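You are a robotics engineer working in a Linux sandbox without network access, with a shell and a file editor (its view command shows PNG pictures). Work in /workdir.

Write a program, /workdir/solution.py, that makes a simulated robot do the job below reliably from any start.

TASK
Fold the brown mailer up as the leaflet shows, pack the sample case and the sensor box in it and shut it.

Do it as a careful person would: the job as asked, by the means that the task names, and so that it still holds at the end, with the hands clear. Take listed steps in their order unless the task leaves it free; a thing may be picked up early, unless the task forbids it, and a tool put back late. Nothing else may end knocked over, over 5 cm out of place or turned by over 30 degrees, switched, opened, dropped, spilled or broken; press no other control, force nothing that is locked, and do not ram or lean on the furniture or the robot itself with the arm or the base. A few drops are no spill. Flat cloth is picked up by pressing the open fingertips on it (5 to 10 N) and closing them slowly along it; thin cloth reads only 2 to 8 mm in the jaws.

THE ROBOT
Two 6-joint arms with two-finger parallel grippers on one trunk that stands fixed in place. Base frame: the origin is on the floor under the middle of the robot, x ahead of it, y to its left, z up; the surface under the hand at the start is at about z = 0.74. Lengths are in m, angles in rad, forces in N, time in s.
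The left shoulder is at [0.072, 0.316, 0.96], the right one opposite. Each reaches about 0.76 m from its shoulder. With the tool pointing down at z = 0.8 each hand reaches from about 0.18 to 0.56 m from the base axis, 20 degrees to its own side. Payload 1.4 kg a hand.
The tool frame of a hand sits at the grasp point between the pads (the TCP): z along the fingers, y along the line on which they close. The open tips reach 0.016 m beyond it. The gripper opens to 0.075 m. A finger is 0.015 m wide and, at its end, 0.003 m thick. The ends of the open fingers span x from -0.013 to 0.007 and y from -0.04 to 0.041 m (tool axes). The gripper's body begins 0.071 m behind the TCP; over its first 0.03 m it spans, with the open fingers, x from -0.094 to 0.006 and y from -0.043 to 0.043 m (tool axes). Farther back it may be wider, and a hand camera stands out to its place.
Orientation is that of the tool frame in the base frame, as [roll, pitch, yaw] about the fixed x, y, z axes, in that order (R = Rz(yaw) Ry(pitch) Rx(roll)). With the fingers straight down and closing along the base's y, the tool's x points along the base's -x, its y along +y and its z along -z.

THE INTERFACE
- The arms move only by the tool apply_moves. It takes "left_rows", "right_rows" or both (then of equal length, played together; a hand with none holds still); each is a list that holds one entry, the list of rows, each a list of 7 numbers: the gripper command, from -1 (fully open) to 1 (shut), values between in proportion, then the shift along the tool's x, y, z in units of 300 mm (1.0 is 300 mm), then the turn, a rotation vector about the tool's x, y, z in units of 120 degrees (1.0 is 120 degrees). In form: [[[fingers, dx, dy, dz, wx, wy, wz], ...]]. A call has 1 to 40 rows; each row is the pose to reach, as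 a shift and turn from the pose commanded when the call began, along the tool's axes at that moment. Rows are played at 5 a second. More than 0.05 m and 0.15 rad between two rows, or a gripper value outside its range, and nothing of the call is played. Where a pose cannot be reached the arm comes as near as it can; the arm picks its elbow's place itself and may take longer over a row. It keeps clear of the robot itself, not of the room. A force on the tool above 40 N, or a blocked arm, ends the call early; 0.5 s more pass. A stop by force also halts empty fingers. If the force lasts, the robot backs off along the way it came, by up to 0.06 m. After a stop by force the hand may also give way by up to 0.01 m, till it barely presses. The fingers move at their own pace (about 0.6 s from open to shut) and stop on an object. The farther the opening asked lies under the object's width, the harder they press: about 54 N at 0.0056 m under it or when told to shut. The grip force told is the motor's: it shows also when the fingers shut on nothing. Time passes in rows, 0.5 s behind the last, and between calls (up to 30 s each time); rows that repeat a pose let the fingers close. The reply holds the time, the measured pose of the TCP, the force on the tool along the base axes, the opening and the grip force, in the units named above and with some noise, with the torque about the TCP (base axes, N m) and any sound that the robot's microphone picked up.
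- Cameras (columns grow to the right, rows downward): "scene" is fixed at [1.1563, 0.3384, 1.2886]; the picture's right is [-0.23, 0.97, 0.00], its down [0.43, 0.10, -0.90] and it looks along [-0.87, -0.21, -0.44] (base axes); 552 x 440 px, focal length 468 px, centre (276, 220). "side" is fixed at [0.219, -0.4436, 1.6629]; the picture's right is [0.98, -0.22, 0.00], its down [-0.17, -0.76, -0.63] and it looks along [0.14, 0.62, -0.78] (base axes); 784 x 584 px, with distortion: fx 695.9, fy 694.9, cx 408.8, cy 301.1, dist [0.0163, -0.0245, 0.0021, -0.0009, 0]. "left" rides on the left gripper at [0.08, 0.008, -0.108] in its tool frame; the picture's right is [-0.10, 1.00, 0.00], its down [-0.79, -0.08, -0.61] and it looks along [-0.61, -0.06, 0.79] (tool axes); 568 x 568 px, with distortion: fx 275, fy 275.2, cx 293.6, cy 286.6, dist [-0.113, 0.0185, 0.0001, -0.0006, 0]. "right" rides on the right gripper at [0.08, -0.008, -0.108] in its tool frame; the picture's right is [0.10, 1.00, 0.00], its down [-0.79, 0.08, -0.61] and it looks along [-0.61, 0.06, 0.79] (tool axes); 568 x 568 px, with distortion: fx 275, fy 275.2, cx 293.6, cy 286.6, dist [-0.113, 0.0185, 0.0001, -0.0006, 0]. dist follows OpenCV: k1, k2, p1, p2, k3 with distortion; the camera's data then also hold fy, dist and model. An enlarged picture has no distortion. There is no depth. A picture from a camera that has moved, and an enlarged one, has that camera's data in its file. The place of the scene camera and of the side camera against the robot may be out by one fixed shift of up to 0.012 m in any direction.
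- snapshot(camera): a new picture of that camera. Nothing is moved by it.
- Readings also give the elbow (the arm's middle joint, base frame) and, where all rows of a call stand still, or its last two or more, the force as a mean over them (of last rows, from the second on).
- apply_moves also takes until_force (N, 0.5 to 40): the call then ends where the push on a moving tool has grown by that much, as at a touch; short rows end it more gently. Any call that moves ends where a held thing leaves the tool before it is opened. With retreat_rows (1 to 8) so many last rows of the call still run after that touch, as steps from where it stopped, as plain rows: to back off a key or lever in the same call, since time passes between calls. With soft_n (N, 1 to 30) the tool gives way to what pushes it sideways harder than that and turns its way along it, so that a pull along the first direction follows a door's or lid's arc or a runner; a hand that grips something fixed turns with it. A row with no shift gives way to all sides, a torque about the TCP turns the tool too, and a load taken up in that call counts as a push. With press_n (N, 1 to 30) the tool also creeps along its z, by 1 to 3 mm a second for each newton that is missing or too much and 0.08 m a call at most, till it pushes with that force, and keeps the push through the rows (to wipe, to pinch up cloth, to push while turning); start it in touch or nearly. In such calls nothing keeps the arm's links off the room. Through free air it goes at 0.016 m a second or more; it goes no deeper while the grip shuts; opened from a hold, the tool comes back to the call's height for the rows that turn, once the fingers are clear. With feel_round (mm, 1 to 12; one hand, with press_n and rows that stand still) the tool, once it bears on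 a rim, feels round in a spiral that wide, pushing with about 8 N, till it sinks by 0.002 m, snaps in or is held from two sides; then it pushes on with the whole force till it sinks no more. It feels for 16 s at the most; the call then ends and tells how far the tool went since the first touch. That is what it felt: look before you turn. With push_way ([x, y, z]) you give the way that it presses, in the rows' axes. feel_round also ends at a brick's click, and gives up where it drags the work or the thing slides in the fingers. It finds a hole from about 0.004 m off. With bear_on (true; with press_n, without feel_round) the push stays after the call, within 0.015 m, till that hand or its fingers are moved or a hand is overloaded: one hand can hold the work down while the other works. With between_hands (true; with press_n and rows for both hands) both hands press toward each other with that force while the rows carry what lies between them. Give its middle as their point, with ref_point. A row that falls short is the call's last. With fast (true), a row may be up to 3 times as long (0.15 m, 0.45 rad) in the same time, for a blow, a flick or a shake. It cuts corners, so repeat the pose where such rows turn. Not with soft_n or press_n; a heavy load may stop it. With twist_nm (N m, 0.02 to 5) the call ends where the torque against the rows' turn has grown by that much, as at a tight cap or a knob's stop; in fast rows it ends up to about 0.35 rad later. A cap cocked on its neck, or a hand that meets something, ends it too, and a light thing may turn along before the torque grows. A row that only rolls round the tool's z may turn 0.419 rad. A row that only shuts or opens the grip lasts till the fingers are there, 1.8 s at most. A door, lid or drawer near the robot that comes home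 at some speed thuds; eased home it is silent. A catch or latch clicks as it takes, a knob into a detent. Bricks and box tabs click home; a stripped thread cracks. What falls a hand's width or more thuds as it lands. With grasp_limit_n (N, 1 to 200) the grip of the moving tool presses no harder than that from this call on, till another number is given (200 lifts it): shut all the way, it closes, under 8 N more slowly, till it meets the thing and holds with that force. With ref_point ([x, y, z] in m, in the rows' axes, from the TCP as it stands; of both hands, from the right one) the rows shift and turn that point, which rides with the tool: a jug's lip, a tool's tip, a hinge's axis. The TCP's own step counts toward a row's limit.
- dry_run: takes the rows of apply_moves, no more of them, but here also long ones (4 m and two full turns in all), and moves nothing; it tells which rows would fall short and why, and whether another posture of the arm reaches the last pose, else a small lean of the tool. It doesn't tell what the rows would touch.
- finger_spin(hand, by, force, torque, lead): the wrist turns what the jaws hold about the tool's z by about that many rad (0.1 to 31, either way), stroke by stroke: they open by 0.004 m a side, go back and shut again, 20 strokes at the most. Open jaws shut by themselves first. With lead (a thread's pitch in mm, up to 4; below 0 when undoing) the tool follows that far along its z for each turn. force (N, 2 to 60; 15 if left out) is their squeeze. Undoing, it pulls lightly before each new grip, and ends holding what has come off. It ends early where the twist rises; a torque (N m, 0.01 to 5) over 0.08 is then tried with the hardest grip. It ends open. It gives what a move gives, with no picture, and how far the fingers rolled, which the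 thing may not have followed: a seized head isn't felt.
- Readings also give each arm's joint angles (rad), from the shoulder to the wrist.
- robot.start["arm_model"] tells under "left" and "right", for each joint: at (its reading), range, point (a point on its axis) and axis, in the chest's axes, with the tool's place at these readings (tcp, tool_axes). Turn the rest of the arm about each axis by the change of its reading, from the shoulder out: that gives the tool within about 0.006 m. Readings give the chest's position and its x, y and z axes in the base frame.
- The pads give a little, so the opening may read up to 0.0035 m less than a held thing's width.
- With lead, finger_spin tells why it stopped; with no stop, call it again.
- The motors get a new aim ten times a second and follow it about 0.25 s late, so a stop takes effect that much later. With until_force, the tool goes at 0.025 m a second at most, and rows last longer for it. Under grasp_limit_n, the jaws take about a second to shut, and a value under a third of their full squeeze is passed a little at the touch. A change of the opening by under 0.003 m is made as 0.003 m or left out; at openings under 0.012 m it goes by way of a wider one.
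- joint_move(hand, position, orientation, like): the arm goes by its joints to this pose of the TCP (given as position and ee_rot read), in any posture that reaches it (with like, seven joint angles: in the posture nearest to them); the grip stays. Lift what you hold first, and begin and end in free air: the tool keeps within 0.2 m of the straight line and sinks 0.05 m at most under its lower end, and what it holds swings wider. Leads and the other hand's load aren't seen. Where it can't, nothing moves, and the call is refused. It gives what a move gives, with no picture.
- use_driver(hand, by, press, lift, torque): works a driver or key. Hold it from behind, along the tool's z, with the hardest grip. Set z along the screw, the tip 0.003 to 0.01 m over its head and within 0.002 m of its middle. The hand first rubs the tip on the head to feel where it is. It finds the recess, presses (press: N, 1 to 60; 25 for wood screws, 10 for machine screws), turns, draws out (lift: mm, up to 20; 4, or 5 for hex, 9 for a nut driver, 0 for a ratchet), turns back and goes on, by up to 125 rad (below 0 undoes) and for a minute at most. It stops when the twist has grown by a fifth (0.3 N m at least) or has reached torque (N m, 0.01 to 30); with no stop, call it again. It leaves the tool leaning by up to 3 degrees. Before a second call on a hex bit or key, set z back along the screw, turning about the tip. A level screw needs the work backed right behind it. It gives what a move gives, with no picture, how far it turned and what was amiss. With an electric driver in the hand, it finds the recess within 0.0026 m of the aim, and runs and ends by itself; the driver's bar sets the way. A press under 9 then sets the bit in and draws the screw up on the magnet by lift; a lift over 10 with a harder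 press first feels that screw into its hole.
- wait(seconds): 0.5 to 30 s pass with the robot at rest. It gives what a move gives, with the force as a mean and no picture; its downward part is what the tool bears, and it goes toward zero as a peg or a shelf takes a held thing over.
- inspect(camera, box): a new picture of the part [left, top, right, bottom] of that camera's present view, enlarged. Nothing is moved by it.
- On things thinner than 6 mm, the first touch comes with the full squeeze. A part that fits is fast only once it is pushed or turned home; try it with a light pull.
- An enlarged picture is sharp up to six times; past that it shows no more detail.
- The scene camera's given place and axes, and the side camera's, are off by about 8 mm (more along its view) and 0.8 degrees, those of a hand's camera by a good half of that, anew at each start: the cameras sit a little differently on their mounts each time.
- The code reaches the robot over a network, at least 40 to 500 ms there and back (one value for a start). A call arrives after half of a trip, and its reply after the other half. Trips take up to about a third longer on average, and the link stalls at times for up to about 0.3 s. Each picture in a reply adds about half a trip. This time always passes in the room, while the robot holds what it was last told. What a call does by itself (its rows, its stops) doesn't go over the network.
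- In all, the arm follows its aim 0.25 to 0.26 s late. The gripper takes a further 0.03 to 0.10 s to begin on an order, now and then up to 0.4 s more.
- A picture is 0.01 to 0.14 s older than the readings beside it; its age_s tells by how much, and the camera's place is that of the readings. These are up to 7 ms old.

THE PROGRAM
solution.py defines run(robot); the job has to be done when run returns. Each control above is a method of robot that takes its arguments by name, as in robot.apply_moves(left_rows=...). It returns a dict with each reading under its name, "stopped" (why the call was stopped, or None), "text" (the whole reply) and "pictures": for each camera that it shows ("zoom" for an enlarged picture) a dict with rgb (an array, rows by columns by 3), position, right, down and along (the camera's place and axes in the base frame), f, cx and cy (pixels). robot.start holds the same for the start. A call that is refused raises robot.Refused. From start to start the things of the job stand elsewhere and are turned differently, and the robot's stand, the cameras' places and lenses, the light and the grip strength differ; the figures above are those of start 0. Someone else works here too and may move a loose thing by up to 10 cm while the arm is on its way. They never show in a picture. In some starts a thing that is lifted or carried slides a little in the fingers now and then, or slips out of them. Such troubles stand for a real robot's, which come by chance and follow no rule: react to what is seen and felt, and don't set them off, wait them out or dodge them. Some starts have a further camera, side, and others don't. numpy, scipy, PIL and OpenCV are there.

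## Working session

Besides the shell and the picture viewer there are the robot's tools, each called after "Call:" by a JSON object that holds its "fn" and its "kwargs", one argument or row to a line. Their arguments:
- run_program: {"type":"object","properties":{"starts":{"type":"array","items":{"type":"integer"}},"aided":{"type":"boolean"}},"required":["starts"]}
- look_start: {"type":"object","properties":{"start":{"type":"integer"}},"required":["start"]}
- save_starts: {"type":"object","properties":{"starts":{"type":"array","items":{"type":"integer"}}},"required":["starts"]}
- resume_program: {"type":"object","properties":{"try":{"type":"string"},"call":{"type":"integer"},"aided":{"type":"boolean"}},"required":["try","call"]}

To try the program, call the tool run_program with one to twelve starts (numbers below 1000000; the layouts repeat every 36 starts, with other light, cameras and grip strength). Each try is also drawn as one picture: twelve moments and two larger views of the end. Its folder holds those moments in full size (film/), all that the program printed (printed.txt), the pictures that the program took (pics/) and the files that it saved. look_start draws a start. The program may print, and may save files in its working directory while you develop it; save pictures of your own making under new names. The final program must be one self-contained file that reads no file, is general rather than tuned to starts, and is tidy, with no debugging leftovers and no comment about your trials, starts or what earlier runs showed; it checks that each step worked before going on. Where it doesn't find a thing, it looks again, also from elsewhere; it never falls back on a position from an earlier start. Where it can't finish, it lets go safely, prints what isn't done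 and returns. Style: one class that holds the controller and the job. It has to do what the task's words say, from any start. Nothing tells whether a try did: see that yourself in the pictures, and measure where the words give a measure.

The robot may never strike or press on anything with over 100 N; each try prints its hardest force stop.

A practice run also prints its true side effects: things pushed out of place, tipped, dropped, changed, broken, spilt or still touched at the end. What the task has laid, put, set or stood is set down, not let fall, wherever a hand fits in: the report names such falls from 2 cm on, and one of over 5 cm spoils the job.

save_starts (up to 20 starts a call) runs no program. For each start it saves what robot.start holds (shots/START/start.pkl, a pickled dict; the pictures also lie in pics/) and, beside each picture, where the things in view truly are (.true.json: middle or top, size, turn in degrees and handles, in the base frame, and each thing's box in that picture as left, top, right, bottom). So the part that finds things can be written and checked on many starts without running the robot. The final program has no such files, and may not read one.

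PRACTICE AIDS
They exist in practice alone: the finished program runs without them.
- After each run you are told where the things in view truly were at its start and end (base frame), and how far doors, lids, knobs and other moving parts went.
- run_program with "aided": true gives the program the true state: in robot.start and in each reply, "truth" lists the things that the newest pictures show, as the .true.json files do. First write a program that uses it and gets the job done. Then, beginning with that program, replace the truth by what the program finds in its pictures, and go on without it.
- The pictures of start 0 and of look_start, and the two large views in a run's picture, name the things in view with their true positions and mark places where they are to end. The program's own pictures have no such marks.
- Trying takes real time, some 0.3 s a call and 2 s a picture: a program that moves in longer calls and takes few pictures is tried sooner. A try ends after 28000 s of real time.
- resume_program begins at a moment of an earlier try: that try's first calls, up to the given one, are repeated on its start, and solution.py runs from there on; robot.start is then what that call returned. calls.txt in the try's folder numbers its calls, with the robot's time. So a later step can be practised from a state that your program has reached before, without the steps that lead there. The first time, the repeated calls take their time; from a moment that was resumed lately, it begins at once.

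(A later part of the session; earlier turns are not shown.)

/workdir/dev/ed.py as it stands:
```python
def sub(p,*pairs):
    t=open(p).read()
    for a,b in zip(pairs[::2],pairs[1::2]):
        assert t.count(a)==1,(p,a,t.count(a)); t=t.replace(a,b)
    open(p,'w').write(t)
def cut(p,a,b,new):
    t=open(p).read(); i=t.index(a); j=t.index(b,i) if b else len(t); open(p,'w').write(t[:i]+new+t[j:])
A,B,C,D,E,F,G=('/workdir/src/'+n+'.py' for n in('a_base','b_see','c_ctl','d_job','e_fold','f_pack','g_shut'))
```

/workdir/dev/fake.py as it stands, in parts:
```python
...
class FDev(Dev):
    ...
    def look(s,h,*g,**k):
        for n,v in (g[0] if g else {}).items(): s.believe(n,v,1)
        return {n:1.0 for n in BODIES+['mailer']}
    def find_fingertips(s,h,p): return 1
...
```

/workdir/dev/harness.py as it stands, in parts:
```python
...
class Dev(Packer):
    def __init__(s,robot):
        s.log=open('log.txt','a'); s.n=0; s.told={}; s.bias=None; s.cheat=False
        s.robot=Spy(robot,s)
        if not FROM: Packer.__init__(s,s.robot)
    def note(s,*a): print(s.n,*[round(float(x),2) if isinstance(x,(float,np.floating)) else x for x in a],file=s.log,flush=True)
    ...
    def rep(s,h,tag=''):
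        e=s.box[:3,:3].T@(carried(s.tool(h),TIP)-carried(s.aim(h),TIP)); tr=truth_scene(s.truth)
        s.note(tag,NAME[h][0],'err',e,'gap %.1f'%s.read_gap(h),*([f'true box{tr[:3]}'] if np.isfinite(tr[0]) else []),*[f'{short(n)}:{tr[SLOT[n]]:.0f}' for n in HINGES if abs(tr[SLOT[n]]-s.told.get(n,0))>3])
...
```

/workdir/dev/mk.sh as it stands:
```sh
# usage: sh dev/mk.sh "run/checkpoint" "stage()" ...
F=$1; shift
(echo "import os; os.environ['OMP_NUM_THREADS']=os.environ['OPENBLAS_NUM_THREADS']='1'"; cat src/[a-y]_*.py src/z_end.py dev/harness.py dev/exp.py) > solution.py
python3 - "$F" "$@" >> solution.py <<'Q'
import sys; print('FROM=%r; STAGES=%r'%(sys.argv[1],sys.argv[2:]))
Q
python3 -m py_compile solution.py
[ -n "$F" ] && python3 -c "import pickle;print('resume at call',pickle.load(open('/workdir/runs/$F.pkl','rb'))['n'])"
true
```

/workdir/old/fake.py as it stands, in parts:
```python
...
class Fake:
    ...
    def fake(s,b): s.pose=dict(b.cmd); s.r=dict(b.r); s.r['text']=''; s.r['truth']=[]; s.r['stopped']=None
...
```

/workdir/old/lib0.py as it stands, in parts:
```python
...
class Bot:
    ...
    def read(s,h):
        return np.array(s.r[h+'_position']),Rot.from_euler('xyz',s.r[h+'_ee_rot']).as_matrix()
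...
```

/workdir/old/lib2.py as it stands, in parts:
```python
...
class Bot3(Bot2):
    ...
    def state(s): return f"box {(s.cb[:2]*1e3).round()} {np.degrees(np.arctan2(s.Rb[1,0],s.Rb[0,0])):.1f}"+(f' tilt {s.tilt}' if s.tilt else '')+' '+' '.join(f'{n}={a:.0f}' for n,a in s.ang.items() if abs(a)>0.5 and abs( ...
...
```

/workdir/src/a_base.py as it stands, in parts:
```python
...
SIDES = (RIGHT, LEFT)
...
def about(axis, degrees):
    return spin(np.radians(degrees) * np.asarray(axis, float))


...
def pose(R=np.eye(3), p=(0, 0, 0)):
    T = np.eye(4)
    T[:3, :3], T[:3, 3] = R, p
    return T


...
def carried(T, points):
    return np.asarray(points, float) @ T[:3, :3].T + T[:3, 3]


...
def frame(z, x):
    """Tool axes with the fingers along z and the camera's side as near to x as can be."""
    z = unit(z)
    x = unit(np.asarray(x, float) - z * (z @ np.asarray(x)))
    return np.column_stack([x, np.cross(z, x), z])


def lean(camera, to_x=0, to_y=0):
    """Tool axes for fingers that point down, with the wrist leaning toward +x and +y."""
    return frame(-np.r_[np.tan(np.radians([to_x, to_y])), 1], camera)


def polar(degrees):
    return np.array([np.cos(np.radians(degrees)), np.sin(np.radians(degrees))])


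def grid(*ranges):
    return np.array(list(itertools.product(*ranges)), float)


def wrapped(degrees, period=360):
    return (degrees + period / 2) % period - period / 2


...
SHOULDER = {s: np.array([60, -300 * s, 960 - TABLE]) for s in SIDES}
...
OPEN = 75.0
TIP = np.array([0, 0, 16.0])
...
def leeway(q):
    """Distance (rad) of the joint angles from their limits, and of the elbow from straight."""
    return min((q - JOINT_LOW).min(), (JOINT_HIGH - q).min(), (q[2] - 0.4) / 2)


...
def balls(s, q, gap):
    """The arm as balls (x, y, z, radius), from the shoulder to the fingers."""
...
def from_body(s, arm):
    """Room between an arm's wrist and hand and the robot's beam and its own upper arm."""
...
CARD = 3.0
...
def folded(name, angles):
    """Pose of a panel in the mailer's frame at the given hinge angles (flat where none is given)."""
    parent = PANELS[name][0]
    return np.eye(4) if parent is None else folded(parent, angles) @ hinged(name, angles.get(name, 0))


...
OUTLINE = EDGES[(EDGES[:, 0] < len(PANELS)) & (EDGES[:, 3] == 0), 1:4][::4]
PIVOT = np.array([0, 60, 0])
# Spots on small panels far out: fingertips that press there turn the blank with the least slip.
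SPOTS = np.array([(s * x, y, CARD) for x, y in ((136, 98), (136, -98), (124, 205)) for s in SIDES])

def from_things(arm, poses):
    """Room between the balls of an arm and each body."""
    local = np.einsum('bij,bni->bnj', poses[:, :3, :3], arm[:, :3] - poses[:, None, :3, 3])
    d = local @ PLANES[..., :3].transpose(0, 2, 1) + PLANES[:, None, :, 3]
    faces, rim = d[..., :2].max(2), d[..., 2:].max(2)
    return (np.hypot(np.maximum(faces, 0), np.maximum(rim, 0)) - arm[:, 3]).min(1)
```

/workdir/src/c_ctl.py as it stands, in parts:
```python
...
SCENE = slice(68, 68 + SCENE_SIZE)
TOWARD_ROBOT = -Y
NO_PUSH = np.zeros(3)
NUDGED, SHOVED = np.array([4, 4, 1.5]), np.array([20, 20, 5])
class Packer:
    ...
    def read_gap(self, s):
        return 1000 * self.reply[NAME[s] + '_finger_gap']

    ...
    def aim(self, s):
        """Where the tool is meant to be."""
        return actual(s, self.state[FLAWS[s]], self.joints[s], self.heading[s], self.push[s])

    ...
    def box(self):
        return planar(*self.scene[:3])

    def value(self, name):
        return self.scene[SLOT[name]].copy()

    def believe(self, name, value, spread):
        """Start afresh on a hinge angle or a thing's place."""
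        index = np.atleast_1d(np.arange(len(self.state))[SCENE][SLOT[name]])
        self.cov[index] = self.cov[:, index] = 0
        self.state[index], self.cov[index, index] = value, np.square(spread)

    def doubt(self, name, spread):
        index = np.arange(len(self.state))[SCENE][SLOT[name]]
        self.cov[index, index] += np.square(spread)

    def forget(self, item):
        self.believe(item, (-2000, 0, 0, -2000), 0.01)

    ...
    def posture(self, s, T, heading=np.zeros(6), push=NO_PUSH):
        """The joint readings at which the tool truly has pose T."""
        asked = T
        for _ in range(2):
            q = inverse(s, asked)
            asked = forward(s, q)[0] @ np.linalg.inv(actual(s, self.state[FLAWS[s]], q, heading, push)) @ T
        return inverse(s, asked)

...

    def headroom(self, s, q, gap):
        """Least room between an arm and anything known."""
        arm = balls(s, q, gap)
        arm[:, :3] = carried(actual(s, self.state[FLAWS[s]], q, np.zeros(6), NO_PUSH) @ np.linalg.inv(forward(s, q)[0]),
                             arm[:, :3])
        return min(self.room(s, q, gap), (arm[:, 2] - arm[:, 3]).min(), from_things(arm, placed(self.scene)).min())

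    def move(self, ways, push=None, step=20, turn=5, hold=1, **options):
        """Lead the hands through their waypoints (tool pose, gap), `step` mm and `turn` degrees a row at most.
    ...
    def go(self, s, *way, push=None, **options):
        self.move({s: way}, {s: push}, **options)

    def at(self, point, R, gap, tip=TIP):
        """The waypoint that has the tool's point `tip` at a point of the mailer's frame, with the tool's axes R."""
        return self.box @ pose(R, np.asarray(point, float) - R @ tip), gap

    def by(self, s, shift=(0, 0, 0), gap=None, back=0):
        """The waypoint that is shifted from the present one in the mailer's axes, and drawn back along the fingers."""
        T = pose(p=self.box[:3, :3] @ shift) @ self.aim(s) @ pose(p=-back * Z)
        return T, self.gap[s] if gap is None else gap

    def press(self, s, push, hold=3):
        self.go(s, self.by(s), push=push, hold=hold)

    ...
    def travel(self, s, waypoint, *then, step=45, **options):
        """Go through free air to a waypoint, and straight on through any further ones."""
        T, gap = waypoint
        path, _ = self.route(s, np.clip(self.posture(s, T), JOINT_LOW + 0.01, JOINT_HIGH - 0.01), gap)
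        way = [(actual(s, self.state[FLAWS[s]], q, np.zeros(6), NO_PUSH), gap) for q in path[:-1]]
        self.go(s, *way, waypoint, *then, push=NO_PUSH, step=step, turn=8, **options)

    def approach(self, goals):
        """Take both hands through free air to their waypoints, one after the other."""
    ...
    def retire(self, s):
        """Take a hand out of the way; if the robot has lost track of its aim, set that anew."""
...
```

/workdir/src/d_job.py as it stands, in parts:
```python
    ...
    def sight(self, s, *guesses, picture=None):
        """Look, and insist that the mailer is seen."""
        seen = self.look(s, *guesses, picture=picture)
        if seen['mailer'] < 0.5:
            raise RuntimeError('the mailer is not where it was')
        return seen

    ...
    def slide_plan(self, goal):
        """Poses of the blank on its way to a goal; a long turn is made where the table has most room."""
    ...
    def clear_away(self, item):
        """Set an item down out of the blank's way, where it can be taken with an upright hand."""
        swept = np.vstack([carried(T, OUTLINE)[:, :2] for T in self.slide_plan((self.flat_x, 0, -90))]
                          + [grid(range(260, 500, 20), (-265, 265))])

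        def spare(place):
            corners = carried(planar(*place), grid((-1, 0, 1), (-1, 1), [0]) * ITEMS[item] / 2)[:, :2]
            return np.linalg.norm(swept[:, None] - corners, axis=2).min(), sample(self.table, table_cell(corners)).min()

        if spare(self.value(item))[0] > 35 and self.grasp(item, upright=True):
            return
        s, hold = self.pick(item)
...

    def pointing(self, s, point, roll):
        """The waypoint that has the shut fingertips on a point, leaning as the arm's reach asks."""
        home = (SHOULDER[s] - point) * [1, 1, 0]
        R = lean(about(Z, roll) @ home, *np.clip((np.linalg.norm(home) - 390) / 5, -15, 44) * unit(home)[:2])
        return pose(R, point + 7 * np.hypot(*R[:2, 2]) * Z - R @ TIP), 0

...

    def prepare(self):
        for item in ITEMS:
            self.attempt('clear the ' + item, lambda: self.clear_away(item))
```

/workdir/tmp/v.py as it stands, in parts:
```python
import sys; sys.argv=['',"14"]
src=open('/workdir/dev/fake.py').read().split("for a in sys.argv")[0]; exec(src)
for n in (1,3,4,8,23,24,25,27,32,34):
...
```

View /workdir/tmp/a.png

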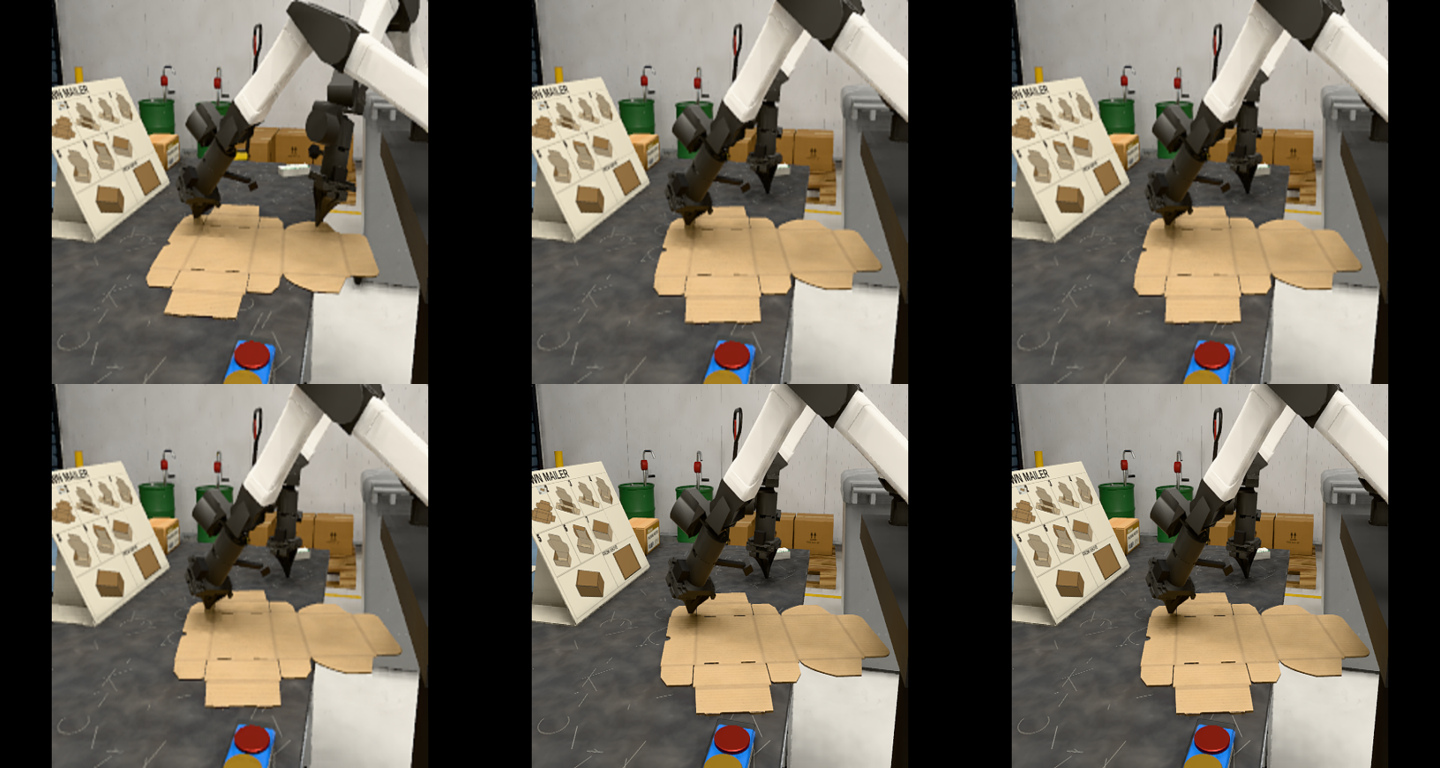

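```bash
cd /workdir; python3 - <<'E'
exec(open('dev/ed.py').read())
cut(A,"# Spots on small","def from_things","EARS = [(name, s) for s in SIDES for name in ('back ear', 'front ear')]\n\n\n")
cut(D,"    def pointing","    def prepare","")
sub(D,"""        swept = np.vstack([carried(T, OUTLINE)[:, :2] for T in self.slide_plan((self.flat_x, 0, -90))]
""","""        outline = np.vstack([OUTLINE, grid((-200, 200), (-95, 95), [0])])
        swept = np.vstack([carried(T, outline)[:, :2] for T in self.slide_plan((self.flat_x, 0, -90))]
""")
sub(C,"""    def forget(self""",'''    def expect(self, angles, spread=7):
        for name, angle in angles.items():
            self.believe(name, angle, spread)

    def forget(self''',
"""    def headroom(""",'''    def spare(self, ways):
        """Least room that the hands have at their waypoints: to the joints' limits, the robot and each other."""
        arms, least = {s: [] for s in SIDES}, np.inf
        for s, way in ways.items():
            for T, gap in way:
                q = self.posture(s, T)
                arms[s].append(balls(s, q, gap))
                least = min(least, 300 * leeway(q), from_body(s, arms[s][-1]))
                if least < 0:
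                    return least
        return min([least, *itertools.starmap(from_arm, itertools.product(*arms.values()))])

    def choose(self, variants, ways, enough=24):
        """The first variant whose waypoints have room enough, else the roomiest, else None."""
        best, most = None, 6
        for variant in variants:
            spare = self.spare(ways(variant))
            if spare > most:
                best, most = variant, spare
            if most > enough:
                break
        self.note('choose',most) if most<15 and best is not None and self.tell else 0
        return best

    def headroom(''',
"""    def by(self""",'''    def pinching(self, panel, angles, point, way, camera, gap=0, back=0):
        """The waypoint with the fingertips either side of a point of a panel, the fingers along `way` in its plane."""
        T = folded(panel, angles)
        R = T[:3, :3] @ frame((*way, 0), (*camera, 0))
        return self.at(carried(T, (*point, CARD / 2)) - back * R[:, 2], R, gap)

    def by(self''')
sub('dev/harness.py',"s.cheat=False","s.tell=True")
open(E,'w').write('''
    # ------------------------------------------------------------ the flat blank

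    def holder(self, s, busy, spots=((-45, 20), (-80, 0), (-80, 45), (-80, -45), (0, 0), (60, 0), (-60, 190), (60, 190))):
        """A waypoint for pressing the blank down that leaves the other hand room at its `busy` waypoints, or None."""
        def pressing(x, y, out, ahead, roll):
            point = carried(self.box, (-s * x * np.sign(self.box[1, 0]) * -1, y, CARD))
            R = lean(about(Z, s * roll) @ -X, ahead, -s * out)
            return pose(R, point + 7 * np.hypot(*R[:2, 2]) * Z - R @ TIP), 0

        def ways(waypoint):
            return {s: [waypoint, (pose(p=45 * Z) @ waypoint[0], 0)], -s: busy}

        variants = sorted(itertools.product(enumerate(spots), (20, 30, 10, 40, 0), (0, -15, 15, -30), (0, -45, 45)),
                          key=lambda v: 8 * v[0][0] + abs(v[1] - 20) + abs(v[2]) + abs(v[3]) / 3)
        return self.choose((pressing(*spot, *rest) for (_, spot), *rest in variants), ways, 30)

    def bear_down(self, s, waypoint, force):
        self.travel(s, (pose(p=25 * Z) @ waypoint[0], 0))
        self.go(s, waypoint, step=6, hold=0)
        self.press(s, -force * Z)

    def ease_off(self, s, height=45):
        if self.push[s].any():
            self.press(s, NO_PUSH, hold=2)
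            self.go(s, self.by(s, height * Z), hold=0)

    def prying(self, ear, flip, lean_by):
        """Waypoints, by angle and radius about an ear's hinge, for the outer of the open fingers."""
        hinge = np.array([105 * ear[1], 92 if ear[0] == 'back ear' else -92, 0])
        out, camera = ear[1] * X, flip * TOWARD_ROBOT

        def arc(angle, radius, tilt, z=0):
            (cos, sin), R = polar(angle), lean(camera, ear[1] * tilt, lean_by)
            point = hinge + radius * (cos * out + sin * Z) + (z + 5 * abs(R[1, 2])) * Z
            return self.at(point, R, OPEN, TIP + np.sign(R[:, 1] @ out) * OPEN / 2 * Y)

        return arc

    def plan_crease(self, ear):
        """Hand, finger arc and the other hand's hold for creasing an ear where the blank lies, or None."""
        def busy(arc):
            return [arc(0, 74, 5, 30), arc(0, 62, 5), arc(15, 87, 25), arc(0, 77, 25, 6), arc(135, 48, 25, 3)]

        place = carried(self.box, (150 * ear[1], 92 if ear[0] == 'back ear' else -92, 0))
        for s in sorted(SIDES, key=lambda t: np.linalg.norm(SHOULDER[t] - place)):
            arcs = (self.prying(ear, flip, lean_by) for lean_by in (0, 10, -10, 20, -20, 30, -30) for flip in SIDES)
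            arc = self.choose(arcs, lambda arc: {s: busy(arc)})
            if arc and self.push[-s].any() and self.spare({s: busy(arc), -s: [self.by(-s)]}) > 20:
                return s, arc, self.by(-s)
            hold = arc and self.holder(-s, busy(arc))
            if hold:
                return s, arc, hold
        return None

    def crease_ear(self, ear):
        """While one hand holds the blank down, lift an ear by its edge and bend it over till it stays up."""
        for force in (6, 8, 10):
            if self.value(ear) > 50:
                return
            plan = self.plan_crease(ear)
            if plan is None:
                raise RuntimeError('an ear is out of reach')
            (s, arc, hold), out = plan, ear[1] * X
            if not (self.push[-s].any() and np.allclose(hold[0], self.aim(-s))):
                for t in SIDES:
                    self.ease_off(t)
                self.approach({s: arc(0, 74, 5, 60), -s: (pose(p=25 * Z) @ hold[0], 0)})
                before = self.box
                self.sight(-s)
                self.bear_down(-s, (self.box @ np.linalg.inv(before) @ hold[0], 0), 28)
            self.travel(s, arc(self.value(ear) / 2, 78, 5, 30))
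            self.doubt('mailer', NUDGED)
            self.sight(s)
            if self.value(ear) < 12:
                self.go(s, arc(0, 74, 5, 12), arc(0, 71, 5, -1), arc(0, 62, 5, -1), step=3, hold=0)
                self.press(s, -force * out - 2 * Z)
                self.rep(s,'edge')
                self.go(s, *[arc(a, 62, 5) for a in (12, 24, 35)], push=-force * (0.95 * out + 0.3 * Z), step=8)
                self.rep(s,'pried')
                self.go(s, arc(35, 87, 5), push=NO_PUSH)
            self.go(s, arc(15, 87, 25), arc(0, 77, 25, 6), *[arc(a, 48, 25, 3) for a in range(0, 136, 15)], step=8)
            self.rep(s,'swept')
            self.go(s, *[arc(a, 48, 25, 3) for a in range(120, 59, -15)], arc(50, 77, 25), arc(55, 97, 15, 10), step=15)
            self.expect({ear: 66}, 8)
            self.doubt(ear[0].split()[0], 1)
            self.sight(s, {}, {ear: 30}, {ear: 5})
        if self.value(ear) < 50:
            raise RuntimeError('an ear does not stay up')

    def by_ear(self, ear, lean_by, flip=1, depth=35, along=35):
        """Waypoints, by the angles of the ear and its wall, for a hand that pinches an ear from its free end."""
        wall, s = ear[0].split()[0], ear[1]
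        point = s * (105 + depth), (66.5 + along) * (1 if wall == 'back' else -1)
        way = np.array([-s, -1]) * polar(lean_by)

        def pinch(angle, wall_angle=0, gap=0, back=0):
            return self.pinching(ear, {wall: wall_angle, ear: angle}, point, way, (0, -flip), gap, back)

        return pinch

    def take(self, s, pinch, *angles):
        """Close the fingers on a panel, after a look from just short of it."""
        self.travel(s, pinch(*angles, 56, 45))
        self.doubt('mailer', NUDGED / 2)
        self.sight(s)
        self.go(s, pinch(*angles, 56), step=10, hold=0)
        self.go(s, pinch(*angles), hold=4)
        self.rep(s,'pinch')
        if not 0.8 < self.read_gap(s) < 5:
            raise RuntimeError('the fingers missed the card')

    def haul(self, hands, poses, **options):
        """Take the mailer, which the hands pinch, through poses on the table."""
        shifts = [T @ np.linalg.inv(self.box) for T in poses]
        self.move({s: [(shift @ self.aim(s), 0) for shift in shifts] for s in hands}, **{'step': 14, 'turn': 4, **options})
        self.state[SCENE][:3] = *poses[-1][:2, 3], np.degrees(np.arctan2(*poses[-1][1::-1, 0]))
        self.doubt('mailer', NUDGED * 1.5)

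    def plan_haul(self, plan):
        """The ear, hand and pinch that take the blank farthest along a plan, the ear's angle, and how far."""
        offers = []
        for ear in EARS:
            raised = self.value(ear) > 50
            if not raised and (carried(self.box, (170 * ear[1], 92 if ear[0] == 'back ear' else -92, 0))[0] < self.depth - 530
                               or self.plan_crease(ear) is None):
                continue
            for lean_by, angle, flip, s in itertools.product((0, 15, -15, 30, -30), (85, 65, 105), SIDES, SIDES):
                pinch = self.by_ear(ear, lean_by, flip)
                way = [[pinch(angle), pinch(75, 0, 56, 45)], [pinch(angle), pinch(angle, 0, 56, 45)]]
                count = len([*itertools.takewhile(lambda T: self.spare(
                    {s: [(T @ np.linalg.inv(self.box) @ W, gap) for W, gap in way[T is not plan[0]]]}) > 15, plan)])
                offers.append((count - (not raised) * min(2, count / 3), ear, s, pinch, angle, count))
                if count == len(plan):
                    break
        if not offers or max(offer[-1] for offer in offers) < 2:
            raise RuntimeError('the blank is out of reach')
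        return max(offers, key=lambda offer: offer[0])[1:]

    def place_blank(self):
        """Bring the flat blank before the robot with its lid pointing away, leading it by a raised ear."""
        goal = np.array([self.flat_x, 0, -90])
        for _ in range(10):
            miss = self.value('mailer') - goal
            if abs(miss[0]) < 7 and abs(miss[1]) < 12 and abs(wrapped(miss[2])) < 2.5:
                return
            self.tell=False
            ear, s, pinch, angle, count = self.plan_haul(self.slide_plan(goal))
            self.tell=True; self.note('haul',ear,s,angle,count,len(self.slide_plan(goal)))
            self.crease_ear(ear)
            for t in SIDES:
                self.ease_off(t)
            self.retire(-s)
            self.take(s, pinch, 75, 0)
            self.go(s, pinch(angle), hold=0)
            self.haul([s], self.slide_plan(goal)[:count], hold=2)
            self.rep(s,'hauled')
            self.go(s, pinch(min(angle, 75)), hold=0)
            self.go(s, pinch(min(angle, 75), 0, 56), hold=3)
            self.go(s, pinch(min(angle, 75), 0, 56, 45))
            self.doubt(ear, 5)
            self.sight(s)
        raise RuntimeError('the blank does not come into place')

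    def crease_ears(self):
        for ear in EARS:
            self.crease_ear(ear)
        for s in SIDES:
            self.ease_off(s)
''')
sub(E,"(-s * x * np.sign(self.box[1, 0]) * -1, y, CARD)","(s * x * np.sign(self.box[1, 0]), y, CARD)")
sub('dev/fake.py',"for n,v in (g[0] if g else {}).items(): s.believe(n,v,1)","for n,v in (g[0] if g else {}).items(): s.believe(n,v,1)\n        s.n+=1")
E
sh dev/mk.sh "" "survey()" "prepare()" "place_blank()" "crease_ears()"; time N=700 python3 dev/fake.py 8:848 23:704 35:660 14
```

```text
-- 8:848 depth 848 clock 298 calls 152
48 depth 856.0
52 park [400. 540. 180.] 71.13 32.0
63 park [ 460. -390.   30.] 77.25 37.5
70 haul ('front ear', 1) -1 105 14 29
96 TIGHT ['left'] {'limit': 9}
98 haul ('front ear', 1) -1 105 17 17
105 TIGHT ['left'] {'limit': -71}
106 TIGHT ['left'] {'limit': -71}
107 TIGHT ['left'] {'limit': -71}
109 TIGHT ['left'] {'limit': -71}
127 TIGHT ['right'] {'limit': 1}

-- 23:704 depth 704 clock 247 calls 132
49 depth 712.0
53 park [ 460. -375.   30.] 66.61 52.5
60 haul ('front ear', -1) -1 85 22 22

-- 35:660 depth 660 clock 254 calls 141
48 depth 664.0
52 park [460. 360.   0.] 67.0 140.0
63 park [ 280. -375.   30.] 65.99 52.5
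70 haul ('back ear', 1) 1 85 4 4
75 TIGHT ['left'] {'body': 2}

-- 14 depth 797 clock 257 calls 141
48 depth 808.0
52 park [460. 405. 330.] 65.24 142.0
63 park [ 460. -390.  270.] 75.04 32.0
70 haul ('back ear', 1) 1 85 4 4

real	0m55.651s
user	0m54.780s
sys	0m0.598s
```

```bash
cd /workdir; wc src/*.py dev/*.py old/st.py; cat src/a_base.py
```

```text
  299  1986 13443 src/a_base.py
  262  2008 14854 src/b_see.py
  357  2122 18163 src/c_ctl.py
  233  1391 12211 src/d_job.py
  169  1067  8751 src/e_fold.py
    3     3    42 src/z_end.py
    8    25   407 dev/ed.py
    1     0     1 dev/exp.py
   48   201  3091 dev/fake.py
   83   365  5630 dev/harness.py
   35   137  2311 dev/vis.py
  249   979 20375 old/st.py
 1747 10284 99279 total
"""Fold the brown mailer, pack the sample case and the sensor box in it, and shut it.

Lengths are in mm and z counts from the table top. Hinge angles, yaws and leans are in degrees.
The mailer's frame lies in the middle of its floor, x to the right and y toward the lid.
A side s is +1 for the right hand or the mailer's right half, and -1 for the left.
"""
import itertools
import re

import cv2
import numpy as np

RIGHT, LEFT = 1, -1
SIDES = (RIGHT, LEFT)
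NAME = {RIGHT: 'right', LEFT: 'left'}
TABLE = 740.0
X, Y, Z = np.eye(3)


# ---------------------------------------------------------------- poses

def unit(v):
    v = np.asarray(v, float)
    return v / np.linalg.norm(v, axis=-1, keepdims=True)


def spin(vector):
    """Rotation matrix of a rotation vector (rad)."""
    return cv2.Rodrigues(np.asarray(vector, float))[0]


def about(axis, degrees):
    return spin(np.radians(degrees) * np.asarray(axis, float))


def spin_of(R):
    """Rotation vector (rad) of a rotation matrix."""
    v = np.array([R[2, 1] - R[1, 2], R[0, 2] - R[2, 0], R[1, 0] - R[0, 1]]) / 2
    return v if np.trace(R) > 2.999999 else cv2.Rodrigues(np.ascontiguousarray(R))[0].ravel()


def pose(R=np.eye(3), p=(0, 0, 0)):
    T = np.eye(4)
    T[:3, :3], T[:3, 3] = R, p
    return T


def planar(x, y, yaw, z=0):
    return pose(about(Z, yaw), (x, y, z))


def carried(T, points):
    return np.asarray(points, float) @ T[:3, :3].T + T[:3, 3]


def between(A, B):
    """Shift and rotation vector from pose A to pose B, in A's axes."""
    return np.r_[A[:3, :3].T @ (B[:3, 3] - A[:3, 3]), spin_of(A[:3, :3].T @ B[:3, :3])]


def stepped(T, step):
    return T @ pose(spin(step[3:]), step[:3])


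def frame(z, x):
    """Tool axes with the fingers along z and the camera's side as near to x as can be."""
    z = unit(z)
    x = unit(np.asarray(x, float) - z * (z @ np.asarray(x)))
    return np.column_stack([x, np.cross(z, x), z])


def lean(camera, to_x=0, to_y=0):
    """Tool axes for fingers that point down, with the wrist leaning toward +x and +y."""
    return frame(-np.r_[np.tan(np.radians([to_x, to_y])), 1], camera)


def polar(degrees):
    return np.array([np.cos(np.radians(degrees)), np.sin(np.radians(degrees))])


def grid(*ranges):
    return np.array(list(itertools.product(*ranges)), float)


def wrapped(degrees, period=360):
    return (degrees + period / 2) % period - period / 2


# ---------------------------------------------------------------- the arms

JOINT_LOW = np.array([-2.583, -1.536, 0.035, -1.536, 0.035, -2.059])
JOINT_HIGH = np.array([3.019, 2.059, 3.054, 1.536, 3.107, 2.059])
JOINT_ZERO = np.array([0, 0, np.pi / 2, 0, np.pi / 2, 0])
JOINT_POINTS = np.array([[0, 0, 0], [20, 0, 0], [20, 0, 264], [265, 0, 324], [339, 0, 324], [339, 0, 324]])
SHOULDER = {s: np.array([60, -300 * s, 960 - TABLE]) for s in SIDES}
STIFFNESS = np.array([80, 80, 80, 10, 10, 10.0])
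FRICTION = np.radians([0.28, 1.25, 0.85, 0.7, 0.75, 0.68])
OPEN = 75.0
TIP = np.array([0, 0, 16.0])

# What the motors do not read, as mean and spread: joint offsets, sag per N m, backlash, shift and
# turn of the shoulder, link lengths, shift and turn of the camera on its mount.
FLAW_MEAN = np.r_[0, 0.015, 0, 0.02, 0, 0, 0, 0.0003, 0.0002, 0.01, 0.006, 0,
                  np.radians([0.19, 0.08, 0.05, 0.08, 0.15, 0.12]), 5, 0, -4, 0, -0.023, 0, -2, -1, -3, 0, np.zeros(6)]
FLAW_SPREAD = np.r_[0.012, 0.015, 0.015, 0.045, 0.04, 0.05, 1e-5, 6e-4, 6e-4, 0.002, 0.002, 1e-5,
                    [7e-4] * 6, [7] * 3, [0.005] * 3, [2.5] * 4, [3.2] * 3, [0.006] * 3]


def forward(s, q):
    """Tool pose, and the point and axis of each joint, at joint angles q."""
    T, points, axes = pose(p=SHOULDER[s]), [], []
    for point, axis, angle in zip(JOINT_POINTS, (s * Z, Y, Y, Y, -s * Z, s * X), q - JOINT_ZERO):
        points.append(carried(T, point))
        axes.append(T[:3, :3] @ axis)
        R = spin(axis * angle)
        T = T @ pose(R, point - R @ point)
    return T @ pose(np.column_stack([-Z, Y, X]), [505.3, 0, 280]), np.array(points), np.array(axes)


def inverse(s, T):
    """Joint angles for a tool pose, limits unheeded; beyond its reach the arm comes out straight."""
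    wrist = carried(T, [-44, 0, -166.3]) - SHOULDER[s]
    azimuth = np.arctan2(wrist[1], wrist[0])
    R = spin(-azimuth * Z) @ T[:3, :3]
    swing, pitch = np.arcsin(np.clip(R[1, 2], -1, 1)), np.arctan2(-R[2, 2], R[0, 2])
    out, up = np.hypot(*wrist[:2]) - 20 - 74 * np.cos(pitch), wrist[2] + 74 * np.sin(pitch)
    span = np.hypot(out, up)
    upper = np.arctan2(out, up) - np.arccos(np.clip((264 ** 2 + span ** 2 - 245 ** 2 - 60 ** 2) / (528 * span), -1, 1))
    fore = np.arctan2(264 * np.cos(upper) - up, out - 264 * np.sin(upper)) + np.arctan2(60, 245)
    x = (spin(pitch * Y) @ spin(swing * Z)).T @ R[:, 0]
    return np.array([s * azimuth, upper, fore - upper + np.pi / 2, pitch - fore, np.pi / 2 - s * swing,
                     s * np.arctan2(x[1], -x[2])])


def leeway(q):
    """Distance (rad) of the joint angles from their limits, and of the elbow from straight."""
    return min((q - JOINT_LOW).min(), (JOINT_HIGH - q).min(), (q[2] - 0.4) / 2)


def torques(points, axes, at, force):
    return np.cross(axes, at - points) @ force / 1000


def actual(s, flaws, q, heading, push):
    """Where the tool truly is when the motors read q, last went along `heading` and push with a force."""
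    T, points, axes = forward(s, q)
    masses = np.array([1.47, 0.98, 0.46, 0.35, 0.6])
    centres = np.array([points[1:3].mean(0), points[2:4].mean(0), points[4], points[4], carried(T, [-44, 0, -100])])
    levers = np.cross(axes[:, None], centres - points[:, None])[..., 2] * np.triu(np.ones((6, 6)))[:, 1:]
    load = -9.81e-3 * levers @ masses - torques(points, axes, T[:3, 3], push)
    T, points, axes = forward(s, q + flaws[:6] + flaws[6:12] * load - flaws[12:18] * heading)
    T[:3, 3] += flaws[24:28] @ np.vstack([unit(np.diff(points[1:5], axis=0)), axes[1]]) - SHOULDER[s]
    return pose(spin(flaws[21:24]), SHOULDER[s] + flaws[18:21]) @ T


HAND_BALLS = np.array([*np.linspace([-44, 0, -100, 29], [-44, 0, -180, 30], 5), [-86, 0, -98, 16],
                       *[[x, y, -76, 15] for x in (-84, -58, -32, -7) for y in (-30, -10, 10, 30)],
                       *np.linspace([0, 0, -124, 6], [64, 0, -124, 6], 5), [84, 0, -122, 18]])
FINGER_BALLS = np.array([[0, 1.5, 13, 3.5], [-4, 2, 4, 5], [-1, 4, -10, 7], [-18, 4, -10, 7], [-3, 7, -28, 9],
                         [-20, 7, -28, 9], [-37, 7, -28, 9], [-6, 12, -53, 13], [-30, 12, -53, 13],
                         [-55, 12, -53, 13], [-84, 12, -60, 13]])
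BEAM_BALLS = grid((50, 115), range(-360, 361, 40), [835 - TABLE], [50])
LINK_BALLS, WRIST_BALLS = 15, 20


def balls(s, q, gap):
    """The arm as balls (x, y, z, radius), from the shoulder to the fingers."""
    T, (_, shoulder, elbow, wrist, swivel, _), (_, pin, *_) = forward(s, q)
    ahead, neck = spin(pin * np.arctan2(60, 245)) @ unit(wrist - elbow), unit(swivel - wrist)
    over, out = np.cross(ahead, pin), np.cross(neck, pin)
    arm = [*np.linspace(np.r_[shoulder, 40], np.r_[elbow, 35], 7), np.r_[elbow + 18 * pin, 40],
           np.r_[elbow - 18 * pin, 40], np.r_[elbow + 55 * over + 40 * ahead, 42],
           *np.linspace(np.r_[elbow + 60 * over + 80 * ahead, 30], np.r_[wrist - 40 * ahead, 30], 5),
           np.r_[wrist + 8 * pin, 37], np.r_[wrist - 8 * pin, 37], np.r_[wrist + 20 * neck + 50 * out, 30],
           np.r_[swivel + 55 * out, 34], np.r_[swivel + 80 * out, 34]]
    finger = FINGER_BALLS + [0, gap / 2, 0, 0]
    hand = np.vstack([HAND_BALLS, finger, finger * [1, -1, 1, 1]])
    return np.vstack([arm, np.c_[carried(T, hand[:, :3]), hand[:, 3]]])


def apart(A, B):
    return np.linalg.norm(A[:, None, :3] - B[:, :3], axis=2) - A[:, 3:] - B[:, 3]


def from_body(s, arm):
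    """Room between an arm's wrist and hand and the robot's beam and its own upper arm."""
    outer = arm[LINK_BALLS:]
    d = np.c_[outer[:, 0] - 160, abs(outer[:, 1]) - 450, abs(outer[:, 2] + TABLE - 835) - 42]
    beam = np.linalg.norm(np.maximum(d, 0), axis=1) + np.minimum(d.max(1), 0) - outer[:, 3]
    own = np.vstack([arm[:5], np.r_[SHOULDER[s] - 70 * Z, 50], np.r_[SHOULDER[s] - 30 * Z, 50]])
    return min(beam.min(), apart(own, arm[WRIST_BALLS:]).min())


def from_arm(A, B):
    """Room between two arms; the links must keep farther off than the hands."""
    room = apart(A, B)
    room[:LINK_BALLS] -= 30
    room[LINK_BALLS:, :LINK_BALLS] -= 30
    return room.min()


# ---------------------------------------------------------------- the mailer and its contents

def blank():
    """The panels as (parent, point on the hinge, direction away from it, outline), lying flat."""
    def whole(half):
        return half + [(-x, y) for x, y in half[::-1] if x]

    panels = {
        'floor': (None, (0, 0), (0, 1), whole([(108.3, -66.5), (108.3, 66.5)])),
        'front': ('floor', (0, -66.5), (0, -1), whole([(105, -66.5), (105, -130), (10, -130), (7.2, -122.5),
                                                       (0, -119.5)])),
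        'back': ('floor', (0, 66.5), (0, 1), whole([(105, 66.5), (105, 131.4)])),
        'lid': ('back', (0, 131.4), (0, 1), whole([(97, 131.4), (97, 261.3)])),
        'flap': ('lid', (0, 261.3), (0, 1), whole([(92.3, 261.3), (92.3, 299), (90.5, 308), (84, 316), (72, 319.5)]))}
    ear = [(105, 69), (163, 69.5), (167, 73.5), (167, 112), (141.5, 126), (105, 127.5)]
    inner = [(180, 63.3), (242, 60.3), (242, 47), (245, 46), (245, 24), (242, 23)]
    for s in SIDES:
        for name, parent, hinge, outline in (
                ('front ear', 'front', 105, [(x, -y) for x, y in ear]), ('back ear', 'back', 105, ear),
                ('outer', 'floor', 108.3, [(108.3, 67.3), (173.2, 67.3), (173.2, -67.3), (108.3, -67.3)]),
                ('ridge', ('outer', s), 173.2, [(173.2, 63.3), (180, 63.3), (180, -63.3), (173.2, -63.3)]),
                ('inner', ('ridge', s), 180, inner + [(x, -y) for x, y in inner[::-1]]),
                ('wing', 'lid', 97, [(97, 133), (117, 139.5), (135, 160), (152.5, 188), (152.5, 234.5), (97, 253.5)])):
            panels[name, s] = (parent, (s * hinge, 0), (s, 0), [(s * x, y) for x, y in outline])
    return panels


CARD = 3.0
PANELS = blank()
HINGES = list(PANELS)[1:]
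ITEMS = {'sample case': (120, 56, 15.0), 'sensor box': (100, 45, 20.0)}
BODIES = [*PANELS, *ITEMS]
# The scene is one vector: the mailer's x, y and yaw, its hinge angles, and each item's x, y, yaw and z.
SLOT = {'mailer': slice(0, 3), **{h: 3 + i for i, h in enumerate(HINGES)},
        **{item: slice(3 + len(HINGES) + 4 * i, 7 + len(HINGES) + 4 * i) for i, item in enumerate(ITEMS)}}
SCENE_SIZE = 3 + len(HINGES) + 4 * len(ITEMS)


def folded(name, angles):
    """Pose of a panel in the mailer's frame at the given hinge angles (flat where none is given)."""
    parent = PANELS[name][0]
    return np.eye(4) if parent is None else folded(parent, angles) @ hinged(name, angles.get(name, 0))


def hinged(name, angle):
    _, (x, y), (u, v), _ = PANELS[name]
    R, pivot = about((v, -u, 0), angle), np.array([x, y, CARD / 2])
    return pose(R, pivot - R @ pivot)


def placed(scene):
    """Poses of all bodies in the base frame."""
    poses = {'floor': planar(*scene[:3])}
    for name in HINGES:
        poses[name] = poses[PANELS[name][0]] @ hinged(name, scene[SLOT[name]])
    return np.array([*poses.values(), *[planar(*scene[SLOT[item]]) for item in ITEMS]])


def solids():
    """Each body as a convex set of planes, and points along its edges (body, point, way, shift to the other face)."""
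    planes, edges = np.tile([0, 0, 1, -1e3], (len(BODIES), 14, 1)), []

    def trace(body, corners, z, across):
        for a, b in zip(corners[:-1], corners[1:]):
            n = int(round(np.linalg.norm(b - a) / 5))
            edges.extend([body, *(a + (b - a) * (k + 0.5) / n), z, *unit(b - a), 0, across] for k in range(n))

    for body, name in enumerate(BODIES):
        if name in ITEMS:
            outline, height = np.array([[1, 1], [-1, 1], [-1, -1], [1, -1]]) * ITEMS[name][:2] / 2, ITEMS[name][2]
        else:
            outline, height = np.array(PANELS[name][3], float), CARD
        hull = cv2.convexHull(outline.astype('f4'))[:, 0].astype(float)
        normals = unit((np.roll(hull, -1, 0) - hull) @ [[0, -1], [1, 0]])
        planes[body, :len(hull) + 2] = [[0, 0, -1, 0], [0, 0, 1, -height],
                                        *np.c_[normals, 0 * hull[:, 0], -(normals * hull).sum(1)]]
        for z in (0, height):
            trace(body, np.vstack([outline, outline[:1]]), z, height - 2 * z)
        if name in HINGES:
            _, point, away, _ = PANELS[name]
            trace(body, outline[abs((outline - point) @ away) < 0.1] + np.multiply(away, CARD / 2), CARD, -CARD)
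    return planes, np.array(edges)


PLANES, EDGES = solids()
OUTLINE = EDGES[(EDGES[:, 0] < len(PANELS)) & (EDGES[:, 3] == 0), 1:4][::4]
PIVOT = np.array([0, 60, 0])
EARS = [(name, s) for s in SIDES for name in ('back ear', 'front ear')]


def from_things(arm, poses):
    """Room between the balls of an arm and each body."""
    local = np.einsum('bij,bni->bnj', poses[:, :3, :3], arm[:, :3] - poses[:, None, :3, 3])
    d = local @ PLANES[..., :3].transpose(0, 2, 1) + PLANES[:, None, :, 3]
    faces, rim = d[..., :2].max(2), d[..., 2:].max(2)
    return (np.hypot(np.maximum(faces, 0), np.maximum(rim, 0)) - arm[:, 3]).min(1)
```

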